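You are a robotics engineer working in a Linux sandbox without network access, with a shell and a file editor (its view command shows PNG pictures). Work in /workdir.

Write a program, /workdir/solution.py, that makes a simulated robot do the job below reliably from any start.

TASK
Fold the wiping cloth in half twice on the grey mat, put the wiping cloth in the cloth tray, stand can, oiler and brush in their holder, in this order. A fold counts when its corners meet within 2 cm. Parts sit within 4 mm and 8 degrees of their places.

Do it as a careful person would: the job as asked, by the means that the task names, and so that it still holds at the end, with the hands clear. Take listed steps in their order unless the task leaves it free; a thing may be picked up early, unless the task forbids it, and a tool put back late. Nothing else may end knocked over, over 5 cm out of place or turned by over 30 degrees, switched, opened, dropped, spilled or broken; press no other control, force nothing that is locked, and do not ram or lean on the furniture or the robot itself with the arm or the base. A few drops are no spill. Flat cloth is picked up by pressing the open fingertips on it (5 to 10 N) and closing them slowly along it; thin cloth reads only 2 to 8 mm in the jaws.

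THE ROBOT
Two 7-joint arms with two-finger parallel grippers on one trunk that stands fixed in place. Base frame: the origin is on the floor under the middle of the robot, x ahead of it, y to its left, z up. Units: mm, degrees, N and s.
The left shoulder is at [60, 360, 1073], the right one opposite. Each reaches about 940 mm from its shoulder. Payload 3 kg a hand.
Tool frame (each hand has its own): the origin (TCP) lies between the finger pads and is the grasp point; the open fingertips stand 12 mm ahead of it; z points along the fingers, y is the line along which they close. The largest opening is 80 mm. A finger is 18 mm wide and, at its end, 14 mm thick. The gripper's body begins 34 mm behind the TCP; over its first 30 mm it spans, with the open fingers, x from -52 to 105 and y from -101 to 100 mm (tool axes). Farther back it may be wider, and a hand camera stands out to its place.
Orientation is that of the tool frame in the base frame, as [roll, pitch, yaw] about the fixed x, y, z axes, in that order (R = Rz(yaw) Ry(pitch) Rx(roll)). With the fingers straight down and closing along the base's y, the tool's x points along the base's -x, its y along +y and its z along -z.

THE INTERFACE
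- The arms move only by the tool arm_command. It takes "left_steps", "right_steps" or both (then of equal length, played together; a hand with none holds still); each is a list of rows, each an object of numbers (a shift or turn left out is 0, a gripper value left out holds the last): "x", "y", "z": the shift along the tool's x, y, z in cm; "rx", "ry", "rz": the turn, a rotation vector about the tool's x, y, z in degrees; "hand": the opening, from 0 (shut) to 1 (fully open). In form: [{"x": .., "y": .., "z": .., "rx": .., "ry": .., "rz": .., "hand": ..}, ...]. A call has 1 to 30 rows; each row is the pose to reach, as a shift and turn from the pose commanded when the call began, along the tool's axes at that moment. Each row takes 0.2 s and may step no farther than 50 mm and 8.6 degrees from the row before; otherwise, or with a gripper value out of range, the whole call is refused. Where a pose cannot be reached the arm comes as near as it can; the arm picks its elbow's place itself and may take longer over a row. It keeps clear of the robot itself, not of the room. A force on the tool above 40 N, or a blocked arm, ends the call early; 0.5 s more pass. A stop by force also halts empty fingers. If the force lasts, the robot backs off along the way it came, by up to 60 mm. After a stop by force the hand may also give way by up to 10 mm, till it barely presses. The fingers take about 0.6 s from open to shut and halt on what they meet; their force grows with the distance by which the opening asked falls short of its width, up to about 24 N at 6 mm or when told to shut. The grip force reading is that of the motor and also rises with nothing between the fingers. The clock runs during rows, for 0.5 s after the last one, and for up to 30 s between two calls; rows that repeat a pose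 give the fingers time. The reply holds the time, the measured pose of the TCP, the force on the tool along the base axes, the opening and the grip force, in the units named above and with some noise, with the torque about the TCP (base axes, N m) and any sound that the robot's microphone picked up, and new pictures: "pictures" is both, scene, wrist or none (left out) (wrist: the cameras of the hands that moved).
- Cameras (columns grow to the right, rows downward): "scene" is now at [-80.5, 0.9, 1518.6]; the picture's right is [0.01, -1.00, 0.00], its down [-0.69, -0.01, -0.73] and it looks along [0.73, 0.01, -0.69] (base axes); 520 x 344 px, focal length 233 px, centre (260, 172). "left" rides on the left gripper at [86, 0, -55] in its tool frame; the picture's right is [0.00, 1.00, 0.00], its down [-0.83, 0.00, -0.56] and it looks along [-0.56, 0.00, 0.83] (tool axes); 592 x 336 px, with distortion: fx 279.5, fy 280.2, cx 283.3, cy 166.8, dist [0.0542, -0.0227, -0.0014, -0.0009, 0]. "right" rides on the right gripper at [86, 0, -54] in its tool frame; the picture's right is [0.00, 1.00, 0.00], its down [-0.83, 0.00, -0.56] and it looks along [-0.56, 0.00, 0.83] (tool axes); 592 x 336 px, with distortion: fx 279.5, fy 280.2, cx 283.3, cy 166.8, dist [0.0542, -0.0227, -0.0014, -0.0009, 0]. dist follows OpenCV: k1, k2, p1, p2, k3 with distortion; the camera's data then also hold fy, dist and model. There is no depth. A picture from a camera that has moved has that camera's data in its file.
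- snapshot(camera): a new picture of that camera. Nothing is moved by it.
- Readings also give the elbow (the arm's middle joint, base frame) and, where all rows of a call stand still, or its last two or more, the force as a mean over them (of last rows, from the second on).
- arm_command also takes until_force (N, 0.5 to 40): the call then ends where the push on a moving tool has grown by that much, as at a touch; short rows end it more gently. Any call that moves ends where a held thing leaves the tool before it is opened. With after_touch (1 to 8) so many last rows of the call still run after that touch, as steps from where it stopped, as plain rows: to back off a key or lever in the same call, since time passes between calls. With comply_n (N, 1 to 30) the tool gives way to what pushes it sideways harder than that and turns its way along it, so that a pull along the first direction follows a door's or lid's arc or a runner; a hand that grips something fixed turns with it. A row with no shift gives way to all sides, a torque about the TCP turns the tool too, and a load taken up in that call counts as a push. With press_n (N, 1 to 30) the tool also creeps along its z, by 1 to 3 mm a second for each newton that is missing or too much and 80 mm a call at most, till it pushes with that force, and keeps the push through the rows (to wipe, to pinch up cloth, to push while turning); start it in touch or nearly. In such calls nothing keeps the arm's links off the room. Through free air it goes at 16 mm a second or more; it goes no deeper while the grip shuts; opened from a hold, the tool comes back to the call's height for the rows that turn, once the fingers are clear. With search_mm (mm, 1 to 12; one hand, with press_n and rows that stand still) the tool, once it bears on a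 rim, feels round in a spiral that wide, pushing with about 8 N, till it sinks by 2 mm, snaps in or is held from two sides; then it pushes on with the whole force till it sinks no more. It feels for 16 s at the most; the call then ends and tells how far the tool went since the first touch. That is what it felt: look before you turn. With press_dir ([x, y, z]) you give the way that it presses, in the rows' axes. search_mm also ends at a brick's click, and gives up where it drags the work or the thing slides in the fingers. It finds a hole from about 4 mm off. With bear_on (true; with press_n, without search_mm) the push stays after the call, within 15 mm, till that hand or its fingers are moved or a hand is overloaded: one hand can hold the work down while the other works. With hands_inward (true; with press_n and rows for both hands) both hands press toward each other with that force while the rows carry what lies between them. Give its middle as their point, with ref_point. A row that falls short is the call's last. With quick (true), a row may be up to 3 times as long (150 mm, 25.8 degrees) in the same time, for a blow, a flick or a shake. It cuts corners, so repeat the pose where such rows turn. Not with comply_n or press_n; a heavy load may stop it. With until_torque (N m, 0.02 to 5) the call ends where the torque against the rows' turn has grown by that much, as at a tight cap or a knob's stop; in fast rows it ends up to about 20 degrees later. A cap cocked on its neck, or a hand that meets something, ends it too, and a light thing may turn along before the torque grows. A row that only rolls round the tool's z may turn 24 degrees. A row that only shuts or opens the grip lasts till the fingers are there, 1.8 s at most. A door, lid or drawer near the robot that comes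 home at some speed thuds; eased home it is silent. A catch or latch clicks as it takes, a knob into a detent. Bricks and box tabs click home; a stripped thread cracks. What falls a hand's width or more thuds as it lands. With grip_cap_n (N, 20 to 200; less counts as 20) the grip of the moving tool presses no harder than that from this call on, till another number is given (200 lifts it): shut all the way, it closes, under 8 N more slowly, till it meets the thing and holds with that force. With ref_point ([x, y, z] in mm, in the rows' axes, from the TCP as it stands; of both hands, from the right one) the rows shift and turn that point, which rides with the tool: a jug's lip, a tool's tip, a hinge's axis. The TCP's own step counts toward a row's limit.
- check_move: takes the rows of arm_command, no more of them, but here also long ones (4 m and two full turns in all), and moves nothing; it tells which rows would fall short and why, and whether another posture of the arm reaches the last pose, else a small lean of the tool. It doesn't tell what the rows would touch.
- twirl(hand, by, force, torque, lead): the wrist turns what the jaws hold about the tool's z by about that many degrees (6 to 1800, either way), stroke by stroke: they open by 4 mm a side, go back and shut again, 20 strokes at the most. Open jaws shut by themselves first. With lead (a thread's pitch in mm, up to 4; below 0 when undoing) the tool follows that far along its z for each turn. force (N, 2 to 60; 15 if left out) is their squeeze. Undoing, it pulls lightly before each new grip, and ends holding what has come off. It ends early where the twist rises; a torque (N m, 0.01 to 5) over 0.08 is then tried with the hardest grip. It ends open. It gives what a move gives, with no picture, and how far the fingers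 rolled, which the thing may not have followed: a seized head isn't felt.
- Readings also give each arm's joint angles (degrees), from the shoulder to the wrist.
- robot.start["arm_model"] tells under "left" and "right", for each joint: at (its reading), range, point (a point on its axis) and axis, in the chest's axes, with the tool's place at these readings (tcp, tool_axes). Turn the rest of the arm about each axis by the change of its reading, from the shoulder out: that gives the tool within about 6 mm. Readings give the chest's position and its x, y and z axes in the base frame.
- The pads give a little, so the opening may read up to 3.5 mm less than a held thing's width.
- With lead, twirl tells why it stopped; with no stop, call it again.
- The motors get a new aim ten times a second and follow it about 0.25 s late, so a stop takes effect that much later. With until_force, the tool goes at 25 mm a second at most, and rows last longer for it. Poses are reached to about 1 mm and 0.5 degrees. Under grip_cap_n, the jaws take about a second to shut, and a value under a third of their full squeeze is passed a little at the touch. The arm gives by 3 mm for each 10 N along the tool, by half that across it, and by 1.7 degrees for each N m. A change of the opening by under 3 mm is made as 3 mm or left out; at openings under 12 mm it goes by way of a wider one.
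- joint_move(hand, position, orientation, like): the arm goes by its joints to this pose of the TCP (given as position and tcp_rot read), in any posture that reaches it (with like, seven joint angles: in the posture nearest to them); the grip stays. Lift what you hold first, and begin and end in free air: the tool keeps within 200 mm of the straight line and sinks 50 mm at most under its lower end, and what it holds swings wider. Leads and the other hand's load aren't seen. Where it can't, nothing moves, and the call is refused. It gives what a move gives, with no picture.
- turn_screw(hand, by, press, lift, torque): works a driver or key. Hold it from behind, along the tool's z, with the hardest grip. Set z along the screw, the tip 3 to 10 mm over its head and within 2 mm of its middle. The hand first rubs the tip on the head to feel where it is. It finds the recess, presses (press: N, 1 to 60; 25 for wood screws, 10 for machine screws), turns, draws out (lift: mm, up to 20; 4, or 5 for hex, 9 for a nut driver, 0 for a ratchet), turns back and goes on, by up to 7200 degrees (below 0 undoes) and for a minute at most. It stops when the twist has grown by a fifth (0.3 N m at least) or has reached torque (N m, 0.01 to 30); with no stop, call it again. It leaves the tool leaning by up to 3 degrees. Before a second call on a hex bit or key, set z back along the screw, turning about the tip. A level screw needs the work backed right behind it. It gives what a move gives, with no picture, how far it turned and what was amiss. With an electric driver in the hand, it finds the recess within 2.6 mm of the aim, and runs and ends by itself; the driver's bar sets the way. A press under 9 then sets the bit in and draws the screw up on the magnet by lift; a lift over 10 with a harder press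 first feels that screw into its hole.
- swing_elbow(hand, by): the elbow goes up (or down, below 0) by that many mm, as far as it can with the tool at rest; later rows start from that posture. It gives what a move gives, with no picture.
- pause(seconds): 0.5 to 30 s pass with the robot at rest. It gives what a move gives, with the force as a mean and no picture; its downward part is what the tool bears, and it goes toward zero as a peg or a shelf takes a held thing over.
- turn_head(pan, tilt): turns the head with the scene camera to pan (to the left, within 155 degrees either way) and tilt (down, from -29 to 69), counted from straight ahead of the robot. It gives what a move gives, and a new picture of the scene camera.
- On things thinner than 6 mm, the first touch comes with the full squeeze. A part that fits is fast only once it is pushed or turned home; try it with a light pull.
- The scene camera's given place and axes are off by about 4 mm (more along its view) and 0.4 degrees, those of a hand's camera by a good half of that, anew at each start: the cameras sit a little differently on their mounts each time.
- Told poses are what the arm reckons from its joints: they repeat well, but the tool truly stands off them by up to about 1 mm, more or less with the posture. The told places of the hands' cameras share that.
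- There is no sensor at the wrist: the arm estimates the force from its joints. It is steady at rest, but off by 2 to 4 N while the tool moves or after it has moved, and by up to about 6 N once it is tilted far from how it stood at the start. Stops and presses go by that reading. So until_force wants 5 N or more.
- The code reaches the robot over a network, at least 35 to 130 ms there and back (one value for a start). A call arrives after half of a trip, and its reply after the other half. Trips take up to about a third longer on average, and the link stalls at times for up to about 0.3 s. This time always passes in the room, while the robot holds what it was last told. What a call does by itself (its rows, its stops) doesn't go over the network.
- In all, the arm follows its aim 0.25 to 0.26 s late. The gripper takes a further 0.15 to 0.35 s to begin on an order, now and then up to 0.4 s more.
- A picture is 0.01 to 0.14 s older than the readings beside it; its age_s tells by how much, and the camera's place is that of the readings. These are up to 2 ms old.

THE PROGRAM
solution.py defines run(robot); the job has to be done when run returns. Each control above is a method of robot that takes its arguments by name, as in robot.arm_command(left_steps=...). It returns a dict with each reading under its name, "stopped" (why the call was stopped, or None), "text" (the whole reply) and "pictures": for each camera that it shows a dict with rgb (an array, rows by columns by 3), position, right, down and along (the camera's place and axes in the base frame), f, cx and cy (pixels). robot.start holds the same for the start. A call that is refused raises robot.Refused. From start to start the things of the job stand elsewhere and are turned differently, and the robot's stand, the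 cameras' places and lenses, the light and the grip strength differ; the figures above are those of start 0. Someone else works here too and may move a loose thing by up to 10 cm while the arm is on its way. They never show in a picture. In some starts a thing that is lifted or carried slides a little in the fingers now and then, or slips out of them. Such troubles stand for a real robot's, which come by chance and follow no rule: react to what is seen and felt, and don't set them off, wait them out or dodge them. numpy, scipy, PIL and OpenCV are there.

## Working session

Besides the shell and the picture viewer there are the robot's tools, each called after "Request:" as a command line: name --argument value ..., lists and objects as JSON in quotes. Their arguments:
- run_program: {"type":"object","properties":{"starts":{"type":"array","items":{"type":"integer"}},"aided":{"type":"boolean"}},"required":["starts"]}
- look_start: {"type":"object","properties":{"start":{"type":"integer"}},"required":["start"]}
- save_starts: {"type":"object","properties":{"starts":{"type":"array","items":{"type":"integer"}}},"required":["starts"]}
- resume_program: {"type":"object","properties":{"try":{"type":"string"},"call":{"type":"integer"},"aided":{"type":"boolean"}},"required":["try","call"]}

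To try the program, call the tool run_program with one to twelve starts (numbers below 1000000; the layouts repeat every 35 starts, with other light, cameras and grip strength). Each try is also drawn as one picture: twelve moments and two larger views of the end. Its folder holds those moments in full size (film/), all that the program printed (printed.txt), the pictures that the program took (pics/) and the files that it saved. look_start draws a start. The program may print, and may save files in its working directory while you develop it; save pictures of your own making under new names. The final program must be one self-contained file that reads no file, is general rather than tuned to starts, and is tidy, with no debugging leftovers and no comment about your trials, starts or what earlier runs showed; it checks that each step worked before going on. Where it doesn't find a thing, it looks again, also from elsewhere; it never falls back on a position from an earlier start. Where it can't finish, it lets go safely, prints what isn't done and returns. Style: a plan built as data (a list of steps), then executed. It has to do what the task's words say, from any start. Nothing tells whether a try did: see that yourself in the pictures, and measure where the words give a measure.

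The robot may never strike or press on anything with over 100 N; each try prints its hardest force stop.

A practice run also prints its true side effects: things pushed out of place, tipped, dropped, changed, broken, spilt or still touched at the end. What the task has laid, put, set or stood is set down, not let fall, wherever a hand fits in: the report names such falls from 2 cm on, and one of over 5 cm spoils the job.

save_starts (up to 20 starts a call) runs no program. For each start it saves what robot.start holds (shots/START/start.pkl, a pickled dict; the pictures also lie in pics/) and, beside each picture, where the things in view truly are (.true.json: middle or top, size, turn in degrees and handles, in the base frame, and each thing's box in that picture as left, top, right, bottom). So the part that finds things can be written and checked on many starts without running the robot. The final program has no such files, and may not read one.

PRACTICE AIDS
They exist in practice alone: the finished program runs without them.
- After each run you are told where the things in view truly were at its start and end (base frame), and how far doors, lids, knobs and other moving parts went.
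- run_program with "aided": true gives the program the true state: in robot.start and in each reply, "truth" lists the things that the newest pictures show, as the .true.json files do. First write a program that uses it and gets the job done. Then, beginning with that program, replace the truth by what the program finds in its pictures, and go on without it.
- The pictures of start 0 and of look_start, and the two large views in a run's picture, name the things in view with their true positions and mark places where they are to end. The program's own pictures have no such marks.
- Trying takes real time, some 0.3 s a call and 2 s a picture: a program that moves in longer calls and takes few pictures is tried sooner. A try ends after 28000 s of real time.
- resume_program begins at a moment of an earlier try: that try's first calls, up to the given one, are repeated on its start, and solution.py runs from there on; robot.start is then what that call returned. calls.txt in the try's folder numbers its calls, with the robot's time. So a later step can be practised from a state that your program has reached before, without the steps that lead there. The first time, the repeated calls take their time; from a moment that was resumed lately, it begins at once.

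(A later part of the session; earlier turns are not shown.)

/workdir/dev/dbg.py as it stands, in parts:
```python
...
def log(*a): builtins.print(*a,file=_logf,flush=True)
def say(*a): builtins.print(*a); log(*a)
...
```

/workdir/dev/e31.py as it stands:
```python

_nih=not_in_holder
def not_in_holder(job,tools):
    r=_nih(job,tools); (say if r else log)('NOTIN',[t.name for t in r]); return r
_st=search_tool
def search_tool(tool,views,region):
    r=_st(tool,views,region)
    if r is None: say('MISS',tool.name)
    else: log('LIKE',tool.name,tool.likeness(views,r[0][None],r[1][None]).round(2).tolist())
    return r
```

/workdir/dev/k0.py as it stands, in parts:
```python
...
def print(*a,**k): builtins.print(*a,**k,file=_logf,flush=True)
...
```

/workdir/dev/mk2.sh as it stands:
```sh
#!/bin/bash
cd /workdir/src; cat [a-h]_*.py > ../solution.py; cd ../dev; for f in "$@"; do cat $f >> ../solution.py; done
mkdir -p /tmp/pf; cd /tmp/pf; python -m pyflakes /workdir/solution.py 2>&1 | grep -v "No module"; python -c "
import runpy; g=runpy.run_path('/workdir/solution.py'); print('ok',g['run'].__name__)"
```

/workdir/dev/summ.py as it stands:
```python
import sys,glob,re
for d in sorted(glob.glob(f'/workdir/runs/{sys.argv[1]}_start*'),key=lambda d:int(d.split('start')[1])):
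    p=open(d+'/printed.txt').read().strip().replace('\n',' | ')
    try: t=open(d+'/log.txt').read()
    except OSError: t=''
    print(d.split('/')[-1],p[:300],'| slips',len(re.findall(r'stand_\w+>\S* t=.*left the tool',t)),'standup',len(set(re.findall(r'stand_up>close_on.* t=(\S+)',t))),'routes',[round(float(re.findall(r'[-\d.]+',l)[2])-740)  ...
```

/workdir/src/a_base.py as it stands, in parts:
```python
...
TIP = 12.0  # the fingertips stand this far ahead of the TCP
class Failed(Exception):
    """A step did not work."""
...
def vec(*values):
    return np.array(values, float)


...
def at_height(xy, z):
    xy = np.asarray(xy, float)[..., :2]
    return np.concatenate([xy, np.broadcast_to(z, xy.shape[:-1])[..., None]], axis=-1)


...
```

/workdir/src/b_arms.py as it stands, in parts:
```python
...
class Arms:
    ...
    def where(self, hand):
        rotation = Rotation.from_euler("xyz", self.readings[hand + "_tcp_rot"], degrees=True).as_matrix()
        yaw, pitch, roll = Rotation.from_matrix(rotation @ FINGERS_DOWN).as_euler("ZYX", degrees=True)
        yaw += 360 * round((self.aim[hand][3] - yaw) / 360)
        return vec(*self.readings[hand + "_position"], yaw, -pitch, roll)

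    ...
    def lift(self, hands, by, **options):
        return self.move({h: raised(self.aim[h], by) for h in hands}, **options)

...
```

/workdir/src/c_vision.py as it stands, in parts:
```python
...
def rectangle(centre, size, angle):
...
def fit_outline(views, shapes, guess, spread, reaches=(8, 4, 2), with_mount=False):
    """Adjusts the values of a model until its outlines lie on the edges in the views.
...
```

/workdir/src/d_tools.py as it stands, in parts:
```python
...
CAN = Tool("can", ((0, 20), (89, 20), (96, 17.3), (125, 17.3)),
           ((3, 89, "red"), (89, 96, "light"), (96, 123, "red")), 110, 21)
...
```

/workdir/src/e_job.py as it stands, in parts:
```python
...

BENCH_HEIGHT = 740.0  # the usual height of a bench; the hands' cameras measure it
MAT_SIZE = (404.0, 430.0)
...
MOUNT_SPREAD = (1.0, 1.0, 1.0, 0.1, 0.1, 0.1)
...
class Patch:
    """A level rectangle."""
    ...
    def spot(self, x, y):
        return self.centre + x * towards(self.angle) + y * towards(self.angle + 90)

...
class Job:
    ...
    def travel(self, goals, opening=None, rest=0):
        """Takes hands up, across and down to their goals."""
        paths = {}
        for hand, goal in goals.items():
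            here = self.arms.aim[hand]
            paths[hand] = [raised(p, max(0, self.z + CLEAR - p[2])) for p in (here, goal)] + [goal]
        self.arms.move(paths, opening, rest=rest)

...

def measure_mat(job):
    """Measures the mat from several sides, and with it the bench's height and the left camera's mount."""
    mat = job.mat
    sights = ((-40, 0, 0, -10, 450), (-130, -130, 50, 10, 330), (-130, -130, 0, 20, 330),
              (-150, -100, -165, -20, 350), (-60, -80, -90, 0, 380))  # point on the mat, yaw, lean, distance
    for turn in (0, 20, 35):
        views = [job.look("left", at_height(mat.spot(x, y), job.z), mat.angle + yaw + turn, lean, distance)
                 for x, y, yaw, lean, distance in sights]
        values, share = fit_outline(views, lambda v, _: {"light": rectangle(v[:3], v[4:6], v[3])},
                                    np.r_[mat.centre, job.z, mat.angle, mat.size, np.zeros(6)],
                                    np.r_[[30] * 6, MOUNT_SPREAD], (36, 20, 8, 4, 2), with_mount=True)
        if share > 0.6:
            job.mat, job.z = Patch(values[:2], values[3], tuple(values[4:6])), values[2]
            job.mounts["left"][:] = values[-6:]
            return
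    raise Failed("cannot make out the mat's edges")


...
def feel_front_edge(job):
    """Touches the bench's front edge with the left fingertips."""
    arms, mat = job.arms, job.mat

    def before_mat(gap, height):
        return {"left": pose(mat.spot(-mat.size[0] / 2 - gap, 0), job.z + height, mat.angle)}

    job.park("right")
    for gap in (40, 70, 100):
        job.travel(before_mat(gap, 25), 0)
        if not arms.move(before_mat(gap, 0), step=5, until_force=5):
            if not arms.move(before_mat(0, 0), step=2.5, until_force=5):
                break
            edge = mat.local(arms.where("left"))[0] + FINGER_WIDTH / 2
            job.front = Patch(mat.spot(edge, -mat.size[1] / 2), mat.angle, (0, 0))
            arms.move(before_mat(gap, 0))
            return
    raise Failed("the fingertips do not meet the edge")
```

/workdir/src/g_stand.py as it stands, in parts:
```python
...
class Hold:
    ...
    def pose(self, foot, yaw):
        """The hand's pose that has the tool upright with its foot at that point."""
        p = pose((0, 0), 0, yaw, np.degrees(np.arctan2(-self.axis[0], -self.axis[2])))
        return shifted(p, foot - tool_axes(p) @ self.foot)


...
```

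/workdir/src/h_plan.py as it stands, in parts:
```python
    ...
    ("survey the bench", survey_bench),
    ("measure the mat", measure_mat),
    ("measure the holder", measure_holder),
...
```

Request:
run_program --starts '[44,53,54,55,56,57,58,59,60,61,62,63]' --aided true

```text
start 44: the program ran to its end; ended at 437 s after 195 calls; force stops 0; side effects: none; picture: runs/042_start44/film.png
truly, at the start (base frame, mm): wiping cloth middle [765.0, 195.0, 742.0], its own corners [[604.0, 327.0, 741.0], [633.0, 33.0, 741.0], [926.0, 79.0, 741.0], [899.0, 343.0, 741.0]], 95% lying open; grey mat top [760.0, 200.0, 740.0], turned -90.0 degrees; cloth tray top [818.0, -135.0, 744.0], turned -90.0 degrees; cleaner can middle [641.0, -308.0, 802.0], turned -69.0 degrees; oiler middle [719.0, -327.0, 792.0], turned -75.0 degrees; dusting brush middle [799.0, -278.0, 799.0], turned -113.0 degrees
truly, at the end (base frame, mm): wiping cloth middle [818.0, -136.0, 748.0], its own corners [[749.0, -202.0, 747.0], [742.0, -207.0, 749.0], [743.0, -205.0, 750.0], [751.0, -202.0, 745.0]], 26% lying open; grey mat top [760.0, 200.0, 740.0], turned -90.0 degrees; cloth tray top [818.0, -135.0, 744.0], turned -90.0 degrees; cleaner can middle [643.0, -83.0, 808.0], turned -69.0 degrees; oiler middle [641.0, -142.0, 798.0], turned -44.0 degrees; dusting brush middle [642.0, -192.0, 805.0], turned -98.0 degrees
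fold 5 fold 7 put  11 [548.5 -13.1]

start 53: the program ran to its end; ended at 440 s after 195 calls; force stops 0; side effects: none; picture: runs/042_start53/film.png
truly, at the start (base frame, mm): wiping cloth middle [765.0, 195.0, 742.0], its own corners [[604.0, 327.0, 741.0], [633.0, 33.0, 741.0], [926.0, 79.0, 741.0], [899.0, 343.0, 741.0]], 95% lying open; grey mat top [760.0, 200.0, 740.0], turned -90.0 degrees; cloth tray top [818.0, -135.0, 744.0], turned -90.0 degrees; cleaner can middle [618.0, -330.0, 802.0], turned -64.0 degrees; oiler middle [836.0, -343.0, 792.0], turned -87.0 degrees; dusting brush middle [713.0, -321.0, 799.0], turned -115.0 degrees
truly, at the end (base frame, mm): wiping cloth middle [818.0, -136.0, 748.0], its own corners [[749.0, -204.0, 747.0], [741.0, -207.0, 749.0], [742.0, -204.0, 750.0], [752.0, -203.0, 745.0]], 26% lying open; grey mat top [760.0, 200.0, 740.0], turned -90.0 degrees; cloth tray top [818.0, -135.0, 744.0], turned -90.0 degrees; cleaner can middle [642.0, -83.0, 808.0], turned -64.0 degrees; oiler middle [641.0, -143.0, 798.0], turned -57.0 degrees; dusting brush middle [641.0, -192.0, 805.0], turned -100.0 degrees
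fold 4 fold 6 put  12 [548.8 -14.5]

start 54: the program ran to its end; ended at 445 s after 192 calls; force stops 0; side effects: none; picture: runs/042_start54/film.png
truly, at the start (base frame, mm): wiping cloth middle [765.0, 195.0, 742.0], its own corners [[604.0, 327.0, 741.0], [633.0, 33.0, 741.0], [926.0, 79.0, 741.0], [899.0, 343.0, 741.0]], 95% lying open; grey mat top [760.0, 200.0, 740.0], turned -90.0 degrees; cloth tray top [818.0, -135.0, 744.0], turned -90.0 degrees; cleaner can middle [649.0, -291.0, 802.0], turned -95.0 degrees; oiler middle [727.0, -347.0, 792.0], turned -114.0 degrees; dusting brush middle [835.0, -316.0, 799.0], turned -82.0 degrees
truly, at the end (base frame, mm): wiping cloth middle [818.0, -134.0, 748.0], its own corners [[745.0, -201.0, 747.0], [740.0, -203.0, 749.0], [741.0, -200.0, 750.0], [749.0, -201.0, 745.0]], 26% lying open; grey mat top [760.0, 200.0, 740.0], turned -90.0 degrees; cloth tray top [818.0, -135.0, 744.0], turned -90.0 degrees; cleaner can middle [641.0, -84.0, 808.0], turned -95.0 degrees; oiler middle [642.0, -144.0, 798.0], turned -83.0 degrees; dusting brush middle [641.0, -192.0, 805.0], turned -68.0 degrees
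fold 4 fold 5 put  10 [550.5 -15.2]

start 55: the program ran to its end; ended at 444 s after 193 calls; force stops 0; side effects: none; picture: runs/042_start55/film.png
truly, at the start (base frame, mm): wiping cloth middle [765.0, 195.0, 742.0], its own corners [[604.0, 327.0, 741.0], [633.0, 33.0, 741.0], [926.0, 79.0, 741.0], [899.0, 343.0, 741.0]], 95% lying open; grey mat top [760.0, 200.0, 740.0], turned -90.0 degrees; cloth tray top [818.0, -135.0, 744.0], turned -90.0 degrees; cleaner can middle [659.0, -352.0, 802.0], turned -115.0 degrees; oiler middle [675.0, -275.0, 792.0], turned -113.0 degrees; dusting brush middle [819.0, -292.0, 799.0], turned -78.0 degrees
truly, at the end (base frame, mm): wiping cloth middle [823.0, -133.0, 748.0], its own corners [[748.0, -201.0, 747.0], [748.0, -202.0, 749.0], [752.0, -201.0, 750.0], [755.0, -202.0, 745.0]], 27% lying open; grey mat top [760.0, 200.0, 740.0], turned -90.0 degrees; cloth tray top [818.0, -135.0, 744.0], turned -90.0 degrees; cleaner can middle [641.0, -83.0, 808.0], turned -115.0 degrees; oiler middle [642.0, -142.0, 798.0], turned -72.0 degrees; dusting brush middle [642.0, -192.0, 805.0], turned -64.0 degrees
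fold 4 fold 11 put  8 [550.6 -16.2]

start 56: the program ran to its end; ended at 430 s after 192 calls; force stops 0; side effects: none; picture: runs/042_start56/film.png
truly, at the start (base frame, mm): wiping cloth middle [765.0, 195.0, 742.0], its own corners [[604.0, 327.0, 741.0], [633.0, 33.0, 741.0], [926.0, 79.0, 741.0], [899.0, 343.0, 741.0]], 95% lying open; grey mat top [760.0, 200.0, 740.0], turned -90.0 degrees; cloth tray top [818.0, -135.0, 744.0], turned -90.0 degrees; cleaner can middle [630.0, -337.0, 802.0], turned -79.0 degrees; oiler middle [710.0, -331.0, 792.0], turned -75.0 degrees; dusting brush middle [793.0, -309.0, 799.0], turned -72.0 degrees; cloth tray middle [818.0, -135.0, 755.0], turned -90.0 degrees
truly, at the end (base frame, mm): wiping cloth middle [821.0, -137.0, 748.0], its own corners [[748.0, -205.0, 747.0], [748.0, -208.0, 749.0], [751.0, -207.0, 750.0], [752.0, -203.0, 745.0]], 27% lying open; grey mat top [760.0, 200.0, 740.0], turned -90.0 degrees; cloth tray top [818.0, -135.0, 744.0], turned -90.0 degrees; cleaner can middle [641.0, -84.0, 808.0], turned -79.0 degrees; oiler middle [643.0, -144.0, 798.0], turned -46.0 degrees; dusting brush middle [641.0, -193.0, 805.0], turned -55.0 degrees
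fold 4 fold 10 put  8 [551.3 -16.6]

start 57: the program ran to its end; ended at 425 s after 192 calls; force stops 0; side effects: none; picture: runs/042_start57/film.png
truly, at the start (base frame, mm): wiping cloth middle [765.0, 195.0, 742.0], its own corners [[604.0, 327.0, 741.0], [633.0, 33.0, 741.0], [926.0, 79.0, 741.0], [899.0, 343.0, 741.0]], 95% lying open; grey mat top [760.0, 200.0, 740.0], turned -90.0 degrees; cloth tray top [818.0, -135.0, 744.0], turned -90.0 degrees; cleaner can middle [661.0, -312.0, 802.0], turned -125.0 degrees; oiler middle [728.0, -278.0, 792.0], turned -84.0 degrees; dusting brush middle [771.0, -357.0, 799.0], turned -107.0 degrees
truly, at the end (base frame, mm): wiping cloth middle [819.0, -132.0, 748.0], its own corners [[741.0, -195.0, 747.0], [740.0, -197.0, 749.0], [742.0, -195.0, 750.0], [749.0, -196.0, 745.0]], 26% lying open; grey mat top [760.0, 200.0, 740.0], turned -90.0 degrees; cloth tray top [818.0, -135.0, 744.0], turned -90.0 degrees; cleaner can middle [641.0, -83.0, 808.0], turned -125.0 degrees; oiler middle [642.0, -143.0, 798.0], turned -24.0 degrees; dusting brush middle [642.0, -192.0, 805.0], turned -92.0 degrees
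fold 4 fold 8 put  10 [550.6 -15.8]

start 58: the program ran to its end; ended at 442 s after 192 calls; force stops 0; side effects: none; picture: runs/042_start58/film.png
truly, at the start (base frame, mm): wiping cloth middle [765.0, 195.0, 742.0], its own corners [[604.0, 327.0, 741.0], [633.0, 33.0, 741.0], [926.0, 79.0, 741.0], [899.0, 343.0, 741.0]], 95% lying open; grey mat top [760.0, 200.0, 740.0], turned -90.0 degrees; cloth tray top [818.0, -135.0, 744.0], turned -90.0 degrees; cleaner can middle [617.0, -292.0, 802.0], turned -64.0 degrees; oiler middle [699.0, -356.0, 792.0], turned -116.0 degrees; dusting brush middle [789.0, -347.0, 799.0], turned -74.0 degrees
truly, at the end (base frame, mm): wiping cloth middle [817.0, -134.0, 748.0], its own corners [[742.0, -198.0, 747.0], [738.0, -202.0, 749.0], [740.0, -199.0, 750.0], [747.0, -198.0, 745.0]], 26% lying open; grey mat top [760.0, 200.0, 740.0], turned -90.0 degrees; cloth tray top [818.0, -135.0, 744.0], turned -90.0 degrees; cleaner can middle [642.0, -82.0, 808.0], turned -64.0 degrees; oiler middle [641.0, -142.0, 798.0], turned -86.0 degrees; dusting brush middle [642.0, -192.0, 805.0], turned -59.0 degrees
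fold 4 fold 6 put  11 [550.3 -13.8]

start 59: the program ran to its end; ended at 431 s after 192 calls; force stops 0; side effects: none; picture: runs/042_start59/film.png
truly, at the start (base frame, mm): wiping cloth middle [765.0, 195.0, 742.0], its own corners [[604.0, 327.0, 741.0], [633.0, 33.0, 741.0], [926.0, 79.0, 741.0], [899.0, 343.0, 741.0]], 95% lying open; grey mat top [760.0, 200.0, 740.0], turned -90.0 degrees; cloth tray top [818.0, -135.0, 744.0], turned -90.0 degrees; cleaner can middle [633.0, -312.0, 802.0], turned -88.0 degrees; oiler middle [716.0, -347.0, 792.0], turned -115.0 degrees; dusting brush middle [787.0, -355.0, 799.0], turned -123.0 degrees
truly, at the end (base frame, mm): wiping cloth middle [819.0, -134.0, 748.0], its own corners [[741.0, -197.0, 747.0], [739.0, -199.0, 749.0], [742.0, -197.0, 750.0], [748.0, -198.0, 745.0]], 27% lying open; grey mat top [760.0, 200.0, 740.0], turned -90.0 degrees; cloth tray top [818.0, -135.0, 744.0], turned -90.0 degrees; cleaner can middle [642.0, -84.0, 808.0], turned -88.0 degrees; oiler middle [641.0, -143.0, 798.0], turned -85.0 degrees; dusting brush middle [642.0, -193.0, 805.0], turned -108.0 degrees
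fold 5 fold 9 put  10 [550.5 -14.4]

start 60: the program ran to its end; ended at 443 s after 193 calls; force stops 0; side effects: none; picture: runs/042_start60/film.png
truly, at the start (base frame, mm): wiping cloth middle [765.0, 195.0, 742.0], its own corners [[604.0, 327.0, 741.0], [633.0, 33.0, 741.0], [926.0, 79.0, 741.0], [899.0, 343.0, 741.0]], 95% lying open; grey mat top [760.0, 200.0, 740.0], turned -90.0 degrees; cloth tray top [818.0, -135.0, 744.0], turned -90.0 degrees; cleaner can middle [649.0, -321.0, 802.0], turned -75.0 degrees; oiler middle [806.0, -349.0, 792.0], turned -91.0 degrees; dusting brush middle [709.0, -280.0, 799.0], turned -75.0 degrees
truly, at the end (base frame, mm): wiping cloth middle [817.0, -137.0, 748.0], its own corners [[749.0, -206.0, 747.0], [742.0, -209.0, 749.0], [742.0, -206.0, 750.0], [751.0, -205.0, 745.0]], 27% lying open; grey mat top [760.0, 200.0, 740.0], turned -90.0 degrees; cloth tray top [818.0, -135.0, 744.0], turned -90.0 degrees; cleaner can middle [641.0, -82.0, 808.0], turned -75.0 degrees; oiler middle [642.0, -142.0, 798.0], turned -45.0 degrees; dusting brush middle [642.0, -192.0, 805.0], turned -60.0 degrees
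fold 4 fold 6 put  11 [550.5 -13.2]

start 61: the program ran to its end; ended at 422 s after 192 calls; force stops 1, the hardest at 40 N; side effects: none; picture: runs/042_start61/film.png
truly, at the start (base frame, mm): wiping cloth middle [765.0, 195.0, 742.0], its own corners [[604.0, 327.0, 741.0], [633.0, 33.0, 741.0], [926.0, 79.0, 741.0], [899.0, 343.0, 741.0]], 95% lying open; grey mat top [760.0, 200.0, 740.0], turned -90.0 degrees; cloth tray top [818.0, -135.0, 744.0], turned -90.0 degrees; cleaner can middle [658.0, -334.0, 802.0], turned -63.0 degrees; oiler middle [721.0, -289.0, 792.0], turned -100.0 degrees; dusting brush middle [821.0, -274.0, 799.0], turned -78.0 degrees
truly, at the end (base frame, mm): wiping cloth middle [817.0, -136.0, 748.0], its own corners [[747.0, -203.0, 747.0], [740.0, -205.0, 749.0], [741.0, -202.0, 750.0], [750.0, -202.0, 745.0]], 26% lying open; grey mat top [760.0, 200.0, 740.0], turned -90.0 degrees; cloth tray top [818.0, -135.0, 744.0], turned -90.0 degrees; cleaner can middle [642.0, -83.0, 808.0], turned -63.0 degrees; oiler middle [641.0, -142.0, 798.0], turned -70.0 degrees; dusting brush middle [642.0, -192.0, 805.0], turned -62.0 degrees
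fold 4 fold 6 put  11 [549.5 -15.5]

start 62: the program ran to its end; ended at 438 s after 192 calls; force stops 0; side effects: none; picture: runs/042_start62/film.png
truly, at the start (base frame, mm): wiping cloth middle [765.0, 195.0, 742.0], its own corners [[604.0, 327.0, 741.0], [633.0, 33.0, 741.0], [926.0, 79.0, 741.0], [899.0, 343.0, 741.0]], 95% lying open; grey mat top [760.0, 200.0, 740.0], turned -90.0 degrees; cloth tray top [818.0, -135.0, 744.0], turned -90.0 degrees; cleaner can middle [652.0, -277.0, 802.0], turned -82.0 degrees; oiler middle [634.0, -351.0, 792.0], turned -61.0 degrees; dusting brush middle [723.0, -295.0, 799.0], turned -118.0 degrees; cloth tray middle [818.0, -135.0, 755.0], turned -90.0 degrees
truly, at the end (base frame, mm): wiping cloth middle [817.0, -137.0, 748.0], its own corners [[748.0, -204.0, 747.0], [741.0, -208.0, 749.0], [742.0, -205.0, 750.0], [750.0, -203.0, 745.0]], 27% lying open; grey mat top [760.0, 200.0, 740.0], turned -90.0 degrees; cloth tray top [818.0, -135.0, 744.0], turned -90.0 degrees; cleaner can middle [642.0, -84.0, 808.0], turned -82.0 degrees; oiler middle [641.0, -144.0, 798.0], turned -31.0 degrees; dusting brush middle [641.0, -193.0, 805.0], turned -103.0 degrees
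fold 4 fold 8 put  11 [550.4 -13.9]

start 63: the program ran to its end; ended at 435 s after 194 calls; force stops 0; side effects: none; picture: runs/042_start63/film.png
truly, at the start (base frame, mm): wiping cloth middle [765.0, 195.0, 742.0], its own corners [[604.0, 327.0, 741.0], [633.0, 33.0, 741.0], [926.0, 79.0, 741.0], [899.0, 343.0, 741.0]], 95% lying open; grey mat top [760.0, 200.0, 740.0], turned -90.0 degrees; cloth tray top [818.0, -135.0, 744.0], turned -90.0 degrees; cleaner can middle [776.0, -356.0, 802.0], turned -97.0 degrees; oiler middle [676.0, -283.0, 792.0], turned -90.0 degrees; dusting brush middle [723.0, -322.0, 799.0], turned -71.0 degrees
truly, at the end (base frame, mm): wiping cloth middle [820.0, -131.0, 748.0], its own corners [[744.0, -196.0, 747.0], [743.0, -199.0, 748.0], [746.0, -197.0, 750.0], [751.0, -195.0, 745.0]], 27% lying open; grey mat top [760.0, 200.0, 740.0], turned -90.0 degrees; cloth tray top [818.0, -135.0, 744.0], turned -90.0 degrees; cleaner can middle [641.0, -83.0, 808.0], turned -98.0 degrees; oiler middle [642.0, -142.0, 798.0], turned -45.0 degrees; dusting brush middle [643.0, -192.0, 805.0], turned -56.0 degrees
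fold 7 fold 11 put  9 [550.8 -17.8]
```

```bash
cd /workdir; python dev/summ.py 042
```

```text
042_start44 fold 5 fold 7 put  11 [548.5 -13.1] | slips 0 standup 0 routes [9, 9, 9]
042_start53 fold 4 fold 6 put  12 [548.8 -14.5] | slips 0 standup 0 routes [8, 23, 8]
042_start54 fold 4 fold 5 put  10 [550.5 -15.2] | slips 0 standup 0 routes [10, 10, 10]
042_start55 fold 4 fold 11 put  8 [550.6 -16.2] | slips 0 standup 0 routes [12, 12, 12]
042_start56 fold 4 fold 10 put  8 [551.3 -16.6] | slips 0 standup 0 routes [9, 9, 10]
042_start57 fold 4 fold 8 put  10 [550.6 -15.8] | slips 0 standup 0 routes [10, 10, 10]
042_start58 fold 4 fold 6 put  11 [550.3 -13.8] | slips 0 standup 0 routes [12, 12, 12]
042_start59 fold 5 fold 9 put  10 [550.5 -14.4] | slips 0 standup 0 routes [10, 10, 10]
042_start60 fold 4 fold 6 put  11 [550.5 -13.2] | slips 0 standup 0 routes [9, 24, 9]
042_start61 fold 4 fold 6 put  11 [549.5 -15.5] | slips 0 standup 0 routes [9, 9, 9]
042_start62 fold 4 fold 8 put  11 [550.4 -13.9] | slips 0 standup 0 routes [10, 10, 10]
042_start63 fold 7 fold 11 put  9 [550.8 -17.8] | slips 0 standup 0 routes [29, 14, 14]
```

```bash
cd /workdir/runs; grep -n -B6 -A8 -E "stopped in row.*(force|above|40)" 042_start61/log.txt | grep -v "taken" | cut -c1-330 | head -80; echo; grep -E "fit \[" 042_start63/log.txt | head -3 | cut -c1-200; grep -E "^(FIND|HOLD|STILL)" 042_start63/log.txt
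```

```text
40-   fit [640.86, -83.03, 641.05, -143.05, 641.19, -193.08, 775.35, -0.78, -0.82, 0.72, 0.03, -0.06, -0.01] 1.0
41-STEP feel the bench's front edge
42-[26] park>travel t=55.0  | r [ 450.8 -429.8 1049.1    0.2   -0.    -0. ] F[-0.4, 0.8, -1.5] o=80.1 g=0.0 
43-[27] feel_front_edge>park>swing t=57.0  
44-[28] feel_front_edge>travel t=60.8  | l [515.7 201.8 763.8  -0.1  -0.    0.1] F[-1.2, 0.0, 1.2] o=0.0 g=28.3 
45-[29] feel_front_edge t=62.3  | l [516.  201.7 739.4  -0.1  -0.    0.2] F[-2.0, 0.3, 1.9] o=0.0 g=27.7 
46:[30] feel_front_edge t=65.2  | l [540.7 201.3 739.5  -0.1  -0.   -0.3] F[-2.9, -0.6, -0.3] o=9.9 g=0.1 stopped in row 12 (left hand): the force on the tool passed its limit at 40 N (the readings are from after the stop); the commanded pose is now the measured one
47-      ['stops so far: 1, the hardest at 40 N']
48-[31] feel_front_edge t=66.0  | l [516.6 202.2 739.1  -0.1   0.1  -0.3] F[-0.7, -0.5, 0.4] o=0.0 g=0.0 
49-      ['stops so far: 1, the hardest at 40 N']
50-STEP square the cloth to the mat
51-[32] look>travel t=69.7  | l [ 697.7  211.7 1156.7   -0.1  -15.     0.1] F[-1.0, -0.6, 0.8] o=0.0 g=0.1 
52-      ['stops so far: 1, the hardest at 40 N']
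53-[33] g>find_cloth>look>picture t=None left 
55-   fit [600.09, 327.78, 630.17, 33.56, 922.67, 80.98, 897.03, 342.06] 1.0
56-CLOTH [600.1 327.8 630.2  33.6 922.7  81.  897.  342.1] [296.3 279.1] 5.9 TRUE [604 327 741 633  33 741 926  79 741 899 343 741]
57-[34] slide_cloth>travel t=74.3  | l [666.3 186.6 767.    6.   -0.2  -0.1] F[-1.3, 0.2, -1.3] o=80.1 g=0.1 
58-      ['stops so far: 1, the hardest at 40 N']
59:[35] press>lift t=75.9  | l [666.2 186.5 753.9   6.   -0.2  -0. ] F[-1.4, 0.7, 1.5] o=80.1 g=0.1 stopped in row 5 (left hand): the force on the tool changed by as much as was asked; the commanded pose now lies on the row's line, as far along as the tool got
60-      ['stops so far: 1, the hardest at 40 N']
61-[36] slide_cloth>press>jaws t=77.2  | l [666.4 186.5 753.7   6.   -0.1  -0. ] F[-2.4, 1.1, 4.8] o=80.1 g=0.0 
62-      ['stops so far: 1, the hardest at 40 N']
63-[37] slide_cloth t=79.0  | l [617.5 159.5 753.6  -0.2   0.5   0. ] F[1.8, 1.4, 3.7] o=80.1 g=0.1 
64-      ['stops so far: 1, the hardest at 40 N']
65-[38] slide_cloth>lift t=79.9  | l [615.5 159.8 794.7  -0.2   0.3   0. ] F[-0.5, -0.9, -1.7] o=80.1 g=0.1 
66-      ['stops so far: 1, the hardest at 40 N']
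67-[39] look>travel t=83.1  | l [ 690.9  160.7 1157.5    0.1  -15.2    0.3] F[-1.0, -0.9, 0.6] o=80.1 g=0.0 
--
78-[43] g>pinch_middle>cloth_unmoved>picture t=None right 
80-   fit [561.56, 306.05, 569.33, 8.26, 863.49, 23.26, 858.0, 316.6] 0.94
81-HOVER [561.6 306.1 569.3   8.3 863.5  23.3 858.  316.6] 0.94 moved [ 0.7  0.   2.  -1.9  0.6 -1.6  3.5  0.6] TRUE [563 305 741 570  10 741 863  22 741 855 317 741]
82-[44] g>pinch_middle t=90.1  | l [708.8 296.7 763.2 -88.7   0.2  -0.1] F[-2.1, 0.3, 0.2] o=40.0 g=0.1 | r [714.6  29.6 763.1  91.6   0.2  -0.1] F[-1.3, 0.7, 0.7] o=40.0 g=0.1 
83-      ['stops so far: 1, the hardest at 40 N']
84:[45] press>lift t=91.5  | l [709.5 296.8 754.4 -88.7   0.3  -0. ] F[-1.6, 0.0, 1.1] o=40.0 g=0.2 stopped in row 4 (left hand): the force on the tool changed by as much as was asked; the commanded pose now lies on the row's line, as far along as the tool got
85-      ['stops so far: 1, the hardest at 40 N']
86:[46] press>lift t=92.9  | r [715.2  30.3 754.2  91.6   0.2  -0.1] F[-2.5, 0.7, 1.8] o=40.0 g=0.1 stopped in row 4 (right hand): the force on the tool changed by as much as was asked; the commanded pose now lies on the row's line, as far along as the tool got
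87-      ['stops so far: 1, the hardest at 40 N']
88-[47] pinch_middle>press>jaws t=94.3  | l [710.3 296.5 753.8 -88.7   0.2  -0. ] F[-3.8, 0.6, 7.8] o=40.0 g=0.3 | r [715.2  30.4 753.8  91.6   0.2  -0.1] F[-3.7, 0.1, 7.6] o=40.0 g=0.6 
89-      ['stops so far: 1, the hardest at 40 N']
90-[48] g>pinch_middle>jaws t=98.2  | l [710.7 296.2 753.8 -88.7   0.1   0. ] F[-2.3, 1.4, 8.1] o=10.8 g=1.0 | r [715.4  30.3 753.8  91.5   0.3   0. ] F[-3.5, 3.4, 6.8] o=11.0 g=0.5 
91-      ['stops so far: 1, the hardest at 40 N']
92-[49] g>pinch_middle>jaws t=99.5  | l [711.  296.2 753.9 -88.7   0.1   0.2] F[-2.0, 1.2, 8.1] o=3.1 g=4.7 | r [715.4  30.4 753.8  91.5   0.4  -0.2] F[-1.9, 4.0, 6.3] o=3.1 g=4.4 
93-      ['stops so far: 1, the hardest at 40 N']
94-pinch_middle True [(3.1, 4.7), (3.1, 4.4)]
--
113-   fit [591.95, 310.18, 590.07, 10.38, 738.07, 13.0, 741.24, 306.16] 1.0
114-CLOTH [591.9 310.2 590.1  10.4 738.1  13.  741.2 306.2] [148.7 296.5] -0.4 TRUE [594 308 743 593   9 742 595  11 741 597 310 741]
115-STEP turn the cloth for the second fold
116-[59] slide_cloth>travel t=127.9  | l [665.6 160.3 767.7  -0.6   0.1  -0.3] F[-1.2, 0.4, -0.5] o=80.1 g=0.0 
117-      ['stops so far: 1, the hardest at 40 N']
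118:[60] press>lift t=129.5  | l [665.6 160.  754.7  -0.6   0.1  -0.2] F[-0.5, -0.5, 0.9] o=80.1 g=0.0 stopped in row 5 (left hand): the force on the tool changed by as much as was asked; the commanded pose now lies on the row's line, as far along as the tool got
119-      ['stops so far: 1, the hardest at 40 N']
120-[61] slide_cloth>press>jaws t=130.8  | l [665.4 160.  754.4  -0.6   0.2  -0.1] F[-0.2, 0.3, 3.6] o=80.1 g=0.1 
121-      ['stops so far: 1, the hardest at 40 N']
122-[62] slide_cloth t=136.4  | l [679.2  79.1 754.3  90.   -0.2  -0.1] F[1.3, 1.0, 4.5] o=80.1 g=0.0 
123-      ['stops so far: 1, the hardest at 40 N']
124-[63] slide_cloth>lift t=137.3  | l [678.3  77.7 796.1  89.9  -0.1   0.1] F[-0.6, 0.3, -0.4] o=80.1 g=0.1 
125-      ['stops so far: 1, the hardest at 40 N']
126-[64] look>travel t=142.0  | l [ 656.    83.  1157.8    0.2  -15.     0. ] F[-0.5, 1.1, -0.6] o=80.1 g=0.0 
--
176-TRAY Patch(centre=array([ 816.7, -134.4]), angle=np.float64(0.060321416566695124), size=(220.0, 220.0))
177-OVER -132.4 146.1 [829   5 744 830   5 743 828   7 741 828   8 747]
178-[83] take_near_end>slide_cloth>park>swing t=192.0  
179-      ['stops so far: 1, the hardest at 40 N']
180-[84] slide_cloth>travel t=196.8  | l [740.4  79.1 766.9   0.1  -0.    0.2] F[-1.9, -0.9, 0.2] o=79.9 g=0.0 
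181-      ['stops so far: 1, the hardest at 40 N']
182:[85] press>lift t=198.3  | l [741.6  78.6 757.    0.1   0.1  -0. ] F[-1.3, 0.4, 1.7] o=79.9 g=0.0 stopped in row 5 (left hand): the force on the tool changed by as much as was asked; the commanded pose now lies on the row's line, as far along as the tool got
183-      ['stops so far: 1, the hardest at 40 N']
184-[86] slide_cloth>press>jaws t=199.6  | l [740.6  78.6 756.5   0.1   0.2  -0.1] F[-0.8, 1.3, 4.3] o=79.9 g=0.1 
185-      ['stops so far: 1, the hardest at 40 N']
186-[87] take_near_end>slide_cloth t=203.4  | l [585.7  79.2 756.3  -0.1   0.1  -0.3] F[1.4, -1.1, 3.6] o=79.9 g=0.1 
187-      ['stops so far: 1, the hardest at 40 N']
188-[88] slide_cloth>lift t=204.5  | l [584.9  79.4 799.   -0.2  -0.1  -0.1] F[-0.7, -0.6, -0.4] o=79.9 g=0.0 
189-      ['stops so far: 1, the hardest at 40 N']
190-[89] look>travel t=207.6  | l [ 586.1   76.9 1157.    -0.1  -15.2    0.1] F[-1.9, -0.1, -0.4] o=79.9 g=0.0 
--
300-   share 0.85
301-   share 0.63
302-HOLD can change [-0.5  0.   0.2] err [ 0.  -0.   0.5] true tilt 0 est 0.1
303-[126] carry_to_hole>insert t=301.4  | r [641.5 -82.4 888.8  30.2  20.2  -0.1] F[2.0, -0.9, 0.5] o=34.5 g=35.9 

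   fit [759.27, 199.3, 743.71, 0.18, 408.33, 432.85, 3.11, -0.36, 0.08, 0.0, 0.24, 0.08] 0.99
   fit [641.56, -82.29, 641.85, -142.23, 642.06, -192.21, 778.06, 1.52, 2.76, 0.38, -0.09, 0.01, 0.0] 1.0
   fit [602.5, 324.49, 633.57, 31.51, 924.7, 80.0, 898.14, 340.49] 1.0
FIND can at [ 776.  -356.   739.5] tilt 0 err [0.6 1.  4.2] 0.0
FIND oiler at [ 676. -283.  740.] tilt 0 err [0.1 0.5 3.7] 0.0
FIND brush at [ 723. -322.  740.] tilt 0 err [0.9 0.8 3.7] 0.0
STILL True can at [ 776.  -356.   739.5] tilt 0 err [-0.5  0.5  4.2] 0.0
STILL True can at [ 776.  -356.   739.5] tilt 0 err [-0.6  0.6  4.2] 0.0
HOLD can change [-0.4  0.   0.8] err [-0.2  0.5  2.8] true tilt 0 est 0.4
HOLD can change [-0.3  0.   0.1] err [0.3 0.3 3.4] true tilt 0 est 0.4
FIND oiler at [ 676. -283.  740.] tilt 0 err [0.2 0.9 3.7] 0.0
FIND brush at [ 723. -322.  740.] tilt 0 err [1.1 0.8 3.7] 0.0
STILL True oiler at [ 676. -283.  740.] tilt 0 err [-1.2  0.2  3.7] 0.0
STILL True oiler at [ 676. -283.  740.] tilt 0 err [-0.7  0.1  3.7] 0.0
HOLD oiler change [-0.8 -0.   1.6] err [0.5 1.1 2.2] true tilt 0 est 1.0
HOLD oiler change [0.3 0.  0.1] err [-0.3  0.2  2.4] true tilt 1 est 1.2
FIND brush at [ 723. -322.  740.] tilt 0 err [0.9 1.1 3.7] 0.0
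STILL True brush at [ 723. -322.  740.] tilt 0 err [0.4 0.5 3.7] 0.0
STILL True brush at [ 723. -322.  740.] tilt 0 err [-0.   0.4  3.7] 0.0
HOLD brush change [-0.6 -0.   0.7] err [0.4 0.5 3.6] true tilt 0 est 0.5
HOLD brush change [ 1.1  0.  -0.2] err [-1.1  0.1  3.3] true tilt 1 est 0.8
```

```bash
cd /workdir/runs; python - <<'EOF'
import glob,re,numpy as np
zs=[];ts=[];hs=[]
for d in glob.glob('04[0-2]_start*')+glob.glob('039_*'):
    t=open(d+'/log.txt').read()
    f=[eval(m) for m in re.findall(r'fit (\[[^\]]*\])',t)]
    zs.append([x for x in f if len(x)==12][0][2]); hs.append([x for x in f if len(x)==13][0][6])
    m=re.search(r'press>lift t=\S+\s+\| l \[\s*\S+\s+\S+\s+(\S+)',t)
    if m: ts.append(float(m.group(1)))
for a in (zs,ts,hs): a=np.array(a); print(len(a),a.mean().round(2),a.std().round(2),a.min(),a.max())
EOF
```

```text
48 739.99 1.41 737.25 743.71
36 753.89 0.36 752.9 754.6
48 775.8 0.79 774.46 778.06
```

```bash
cd /workdir/src; python - <<'EOF'
def sub(path, old, new):
    s=open(path).read(); assert s.count(old)==1,(path,old[:50],s.count(old)); open(path,'w').write(s.replace(old,new))
sub('e_job.py','''def measure_mat(job):
    """Measures the mat from several sides, and with it the bench's height and the left camera's mount."""
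''','''def feel_height(job):
    """Touches the mat's near border with the left fingertips."""
    mat = job.mat
    job.travel({"left": pose(mat.spot(20 - mat.size[0] / 2, 0), job.z + 55, mat.angle)}, 20)
    if not job.arms.lift(["left"], -87, step=3, until_force=5):
        raise Failed("the fingertips do not feel the mat")
    job.z = job.arms.where("left")[2] - TIP


def measure_mat(job):
    """Measures the mat from several sides, and with it the left camera's mount."""
''')
sub('e_job.py','''        values, share = fit_outline(views, lambda v, _: {"light": rectangle(v[:3], v[4:6], v[3])},
                                    np.r_[mat.centre, job.z, mat.angle, mat.size, np.zeros(6)],
                                    np.r_[[30] * 6, MOUNT_SPREAD], (36, 20, 8, 4, 2), with_mount=True)
        if share > 0.6:
            job.mat, job.z = Patch(values[:2], values[3], tuple(values[4:6])), values[2]
''','''        values, share = fit_outline(views, lambda v, _: {"light": rectangle(at_height(v, job.z), v[3:5], v[2])},
                                    np.r_[mat.centre, mat.angle, mat.size, np.zeros(6)],
                                    np.r_[[30] * 5, MOUNT_SPREAD], (36, 20, 8, 4, 2), with_mount=True)
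        if share > 0.6:
            job.mat = Patch(values[:2], values[2], tuple(values[3:5]))
''')
sub('e_job.py',"the hands' cameras measure it","the fingertips feel the true one")
sub('e_job.py',"step=2.5, until_force=5","step=1.4, until_force=5")
sub('h_plan.py','''    ("measure the mat", measure_mat),''','''    ("feel the bench's height", feel_height),
    ("measure the mat", measure_mat),''')
EOF
cd ../dev; cat > e32.py <<'EOF'

UPTO=5
def setup(job):
    for n in ('feel_height',):
        pass
_w=withdraw
def withdraw(job): say('Z',round(job.z,1),job.mat.centre,vec(*job.mat.size),job.holes[CAN],job.mounts['left'].round(2).tolist()); _w(job)
EOF
./mk2.sh dbg.py e31.py e32.py; grep -E "feel_front_edge>travel|survey" /workdir/runs/042_start5*/log.txt | head -5 | cut -c1-200
```

```text
ok run
/workdir/runs/042_start53/log.txt:STEP survey the bench
/workdir/runs/042_start53/log.txt:[1] survey_bench>park>swing t=1.7  
/workdir/runs/042_start53/log.txt:[2] survey_bench>park>swing t=2.9  
/workdir/runs/042_start53/log.txt:[3] survey_bench>scene t=4.0  
/workdir/runs/042_start53/log.txt:[28] feel_front_edge>travel t=62.9  | l [518.4 201.  762.9  -0.4  -0.    0.1] F[-1.1, 2.8, -1.1] o=0.0 g=31.7 
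```

Request:
run_program --starts '[53,55,61,63]' --aided true

```text
start 53: the program ran to its end; ended at 80 s after 35 calls; force stops 0; side effects: none; picture: runs/043_start53/film.png
truly, at the start (base frame, mm): wiping cloth middle [765.0, 195.0, 742.0], its own corners [[604.0, 327.0, 741.0], [633.0, 33.0, 741.0], [926.0, 79.0, 741.0], [899.0, 343.0, 741.0]], 95% lying open; grey mat top [760.0, 200.0, 740.0], turned -90.0 degrees; cloth tray top [818.0, -135.0, 744.0], turned -90.0 degrees; cleaner can middle [618.0, -330.0, 802.0], turned -64.0 degrees; oiler middle [836.0, -343.0, 792.0], turned -87.0 degrees; dusting brush middle [713.0, -321.0, 799.0], turned -115.0 degrees
truly, at the end (base frame, mm): wiping cloth middle [765.0, 195.0, 742.0], its own corners [[604.0, 327.0, 741.0], [633.0, 33.0, 741.0], [926.0, 79.0, 741.0], [899.0, 343.0, 741.0]], 95% lying open; grey mat top [760.0, 200.0, 740.0], turned -90.0 degrees; cloth tray top [818.0, -135.0, 744.0], turned -90.0 degrees; cleaner can middle [618.0, -330.0, 802.0], turned -64.0 degrees; oiler middle [836.0, -343.0, 792.0], turned -87.0 degrees; dusting brush middle [713.0, -321.0, 799.0], turned -115.0 degrees
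Z 740.2 [759.8 199.5] [402.5 429.2] [641.  -82.8 776. ] [2.2, 1.65, -0.34, -0.14, 0.14, 0.02]
[549.1 -14.1]

start 55: the program ran to its end; ended at 79 s after 35 calls; force stops 1, the hardest at 40 N; side effects: none; picture: runs/043_start55/film.png
truly, at the start (base frame, mm): wiping cloth middle [765.0, 195.0, 742.0], its own corners [[604.0, 327.0, 741.0], [633.0, 33.0, 741.0], [926.0, 79.0, 741.0], [899.0, 343.0, 741.0]], 95% lying open; grey mat top [760.0, 200.0, 740.0], turned -90.0 degrees; cloth tray top [818.0, -135.0, 744.0], turned -90.0 degrees; cleaner can middle [659.0, -352.0, 802.0], turned -115.0 degrees; oiler middle [675.0, -275.0, 792.0], turned -113.0 degrees; dusting brush middle [819.0, -292.0, 799.0], turned -78.0 degrees
truly, at the end (base frame, mm): wiping cloth middle [765.0, 195.0, 742.0], its own corners [[604.0, 327.0, 741.0], [633.0, 33.0, 741.0], [926.0, 79.0, 741.0], [899.0, 343.0, 741.0]], 95% lying open; grey mat top [760.0, 200.0, 740.0], turned -90.0 degrees; cloth tray top [818.0, -135.0, 744.0], turned -90.0 degrees; cleaner can middle [659.0, -352.0, 802.0], turned -115.0 degrees; oiler middle [675.0, -275.0, 792.0], turned -113.0 degrees; dusting brush middle [819.0, -292.0, 799.0], turned -78.0 degrees
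Z 740.4 [761.5 200. ] [406.5 432.2] [641.5 -82.2 776.1] [0.23, 0.02, 0.46, 0.04, 0.03, 0.02]
[550.7 -16.6]

start 61: the program ran to its end; ended at 79 s after 35 calls; force stops 0; side effects: none; picture: runs/043_start61/film.png
truly, at the start (base frame, mm): wiping cloth middle [765.0, 195.0, 742.0], its own corners [[604.0, 327.0, 741.0], [633.0, 33.0, 741.0], [926.0, 79.0, 741.0], [899.0, 343.0, 741.0]], 95% lying open; grey mat top [760.0, 200.0, 740.0], turned -90.0 degrees; cloth tray top [818.0, -135.0, 744.0], turned -90.0 degrees; cleaner can middle [658.0, -334.0, 802.0], turned -63.0 degrees; oiler middle [721.0, -289.0, 792.0], turned -100.0 degrees; dusting brush middle [821.0, -274.0, 799.0], turned -78.0 degrees
truly, at the end (base frame, mm): wiping cloth middle [765.0, 195.0, 742.0], its own corners [[604.0, 327.0, 741.0], [633.0, 33.0, 741.0], [926.0, 79.0, 741.0], [899.0, 343.0, 741.0]], 95% lying open; grey mat top [760.0, 200.0, 740.0], turned -90.0 degrees; cloth tray top [818.0, -135.0, 744.0], turned -90.0 degrees; cleaner can middle [658.0, -334.0, 802.0], turned -63.0 degrees; oiler middle [721.0, -289.0, 792.0], turned -100.0 degrees; dusting brush middle [821.0, -274.0, 799.0], turned -78.0 degrees
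Z 740.1 [759.5 201.5] [406.9 433.4] [640.9 -83.2 776. ] [-0.55, 2.33, 0.8, -0.2, -0.02, -0.01]
[549.9 -15. ]

start 63: the program ran to its end; ended at 81 s after 35 calls; force stops 0; side effects: none; picture: runs/043_start63/film.png
truly, at the start (base frame, mm): wiping cloth middle [765.0, 195.0, 742.0], its own corners [[604.0, 327.0, 741.0], [633.0, 33.0, 741.0], [926.0, 79.0, 741.0], [899.0, 343.0, 741.0]], 95% lying open; grey mat top [760.0, 200.0, 740.0], turned -90.0 degrees; cloth tray top [818.0, -135.0, 744.0], turned -90.0 degrees; cleaner can middle [776.0, -356.0, 802.0], turned -97.0 degrees; oiler middle [676.0, -283.0, 792.0], turned -90.0 degrees; dusting brush middle [723.0, -322.0, 799.0], turned -71.0 degrees
truly, at the end (base frame, mm): wiping cloth middle [765.0, 195.0, 742.0], its own corners [[604.0, 327.0, 741.0], [633.0, 33.0, 741.0], [926.0, 79.0, 741.0], [899.0, 343.0, 741.0]], 95% lying open; grey mat top [760.0, 200.0, 740.0], turned -90.0 degrees; cloth tray top [818.0, -135.0, 744.0], turned -90.0 degrees; cleaner can middle [776.0, -356.0, 802.0], turned -97.0 degrees; oiler middle [676.0, -283.0, 792.0], turned -90.0 degrees; dusting brush middle [723.0, -322.0, 799.0], turned -71.0 degrees
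Z 742.3 [759.7 199.5] [408.8 433.8] [641.9 -82.2 777.2] [3.2, -0.84, 0.27, 0.04, 0.25, 0.07]
[551.1 -18.2]
```

```bash
cd /workdir; grep -hE "feel_height|fit \[" runs/043*/log.txt | cut -c1-200; grep -h -m2 "fit \[" runs/042_start{53,55,61,63}/log.txt
```

```text
[4] feel_height>travel t=9.1  | l [579.8 203.6 795.6   0.    0.1  -0.2] F[-1.6, 2.3, -0.6] o=19.7 g=0.1 
[5] feel_height>lift t=13.0  | l [579.3 204.3 752.2   0.    0.1  -0.1] F[0.5, 3.5, -0.2] o=19.7 g=0.1 stopped in row 16 (left hand): the force on the tool changed by as much as was asked; the commande
   fit [759.85, 199.5, -0.27, 402.45, 429.19, 2.2, 1.65, -0.34, -0.14, 0.14, 0.02] 1.0
   fit [640.97, -82.76, 640.88, -142.33, 640.8, -191.95, 776.01, 0.45, -1.01, -0.52, 0.03, 0.02, 0.0] 1.0
[4] feel_height>travel t=9.8  | l [580.1 216.  794.5  -0.1  -0.1   0. ] F[-1.7, 0.1, 0.7] o=20.1 g=0.0 
[5] feel_height>lift t=13.5  | l [580.3 216.2 752.4  -0.1  -0.    0. ] F[-2.9, -0.1, 1.4] o=20.1 g=0.0 stopped in row 16 (left hand): the force on the tool passed its limit at 40 N (the readings are f
   fit [761.46, 200.03, 0.16, 406.51, 432.18, 0.23, 0.02, 0.46, 0.04, 0.03, 0.02] 1.0
   fit [641.55, -82.2, 641.78, -142.17, 641.97, -192.14, 776.06, 1.5, 1.66, 1.65, -0.02, 0.01, 0.02] 1.0
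[4] feel_height>travel t=9.4  | l [585.9 203.5 794.8  -0.   -0.1   0.1] F[-1.3, 0.3, 0.2] o=19.8 g=0.1 
[5] feel_height>lift t=13.2  | l [586.1 203.9 752.1  -0.   -0.   -0. ] F[-0.5, -0.4, 0.0] o=19.8 g=0.1 stopped in row 17 (left hand): the force on the tool changed by as much as was asked; the command
   fit [759.53, 201.49, -0.06, 406.88, 433.45, -0.55, 2.33, 0.8, -0.2, -0.02, -0.01] 1.0
   fit [640.9, -83.16, 641.06, -143.1, 641.18, -193.07, 775.98, -0.79, -0.44, 0.61, 0.04, -0.06, -0.0] 1.0
[4] feel_height>travel t=10.2  | l [603.8 197.2 794.8   0.   -0.1  -0. ] F[1.0, 1.4, 2.4] o=19.7 g=0.1 
[5] feel_height>lift t=13.9  | l [604.5 198.  754.3   0.   -0.    0.1] F[-0.9, 1.0, 2.8] o=19.7 g=0.0 stopped in row 15 (left hand): the force on the tool changed by as much as was asked; the commande
   fit [759.72, 199.54, 0.22, 408.78, 433.82, 3.2, -0.84, 0.27, 0.04, 0.25, 0.07] 1.0
   fit [641.85, -82.19, 642.14, -142.24, 642.36, -192.37, 777.2, 1.51, 2.32, 0.43, -0.11, 0.0, 0.0] 1.0
   fit [760.69, 199.78, 737.58, -0.3, 403.55, 430.73, 2.11, 0.81, 0.11, -0.09, 0.16, 0.02] 1.0
   fit [641.04, -82.38, 640.99, -142.15, 640.9, -191.94, 774.46, 0.52, -1.81, -0.38, 0.01, 0.03, -0.0] 1.0
   fit [761.1, 199.92, 741.63, 0.15, 406.26, 431.11, 0.21, 0.36, 0.3, -0.0, 0.04, 0.03] 1.0
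   fit [641.44, -82.29, 641.7, -142.3, 641.89, -192.3, 776.41, 1.42, 1.93, 1.32, -0.01, 0.02, 0.01] 1.0
   fit [759.83, 201.4, 739.2, -0.06, 407.32, 434.14, -0.65, 2.01, 0.92, -0.18, -0.02, -0.01] 1.0
   fit [640.86, -83.03, 641.05, -143.05, 641.19, -193.08, 775.35, -0.78, -0.82, 0.72, 0.03, -0.06, -0.01] 1.0
   fit [759.27, 199.3, 743.71, 0.18, 408.33, 432.85, 3.11, -0.36, 0.08, 0.0, 0.24, 0.08] 0.99
   fit [641.56, -82.29, 641.85, -142.23, 642.06, -192.21, 778.06, 1.52, 2.76, 0.38, -0.09, 0.01, 0.0] 1.0
```

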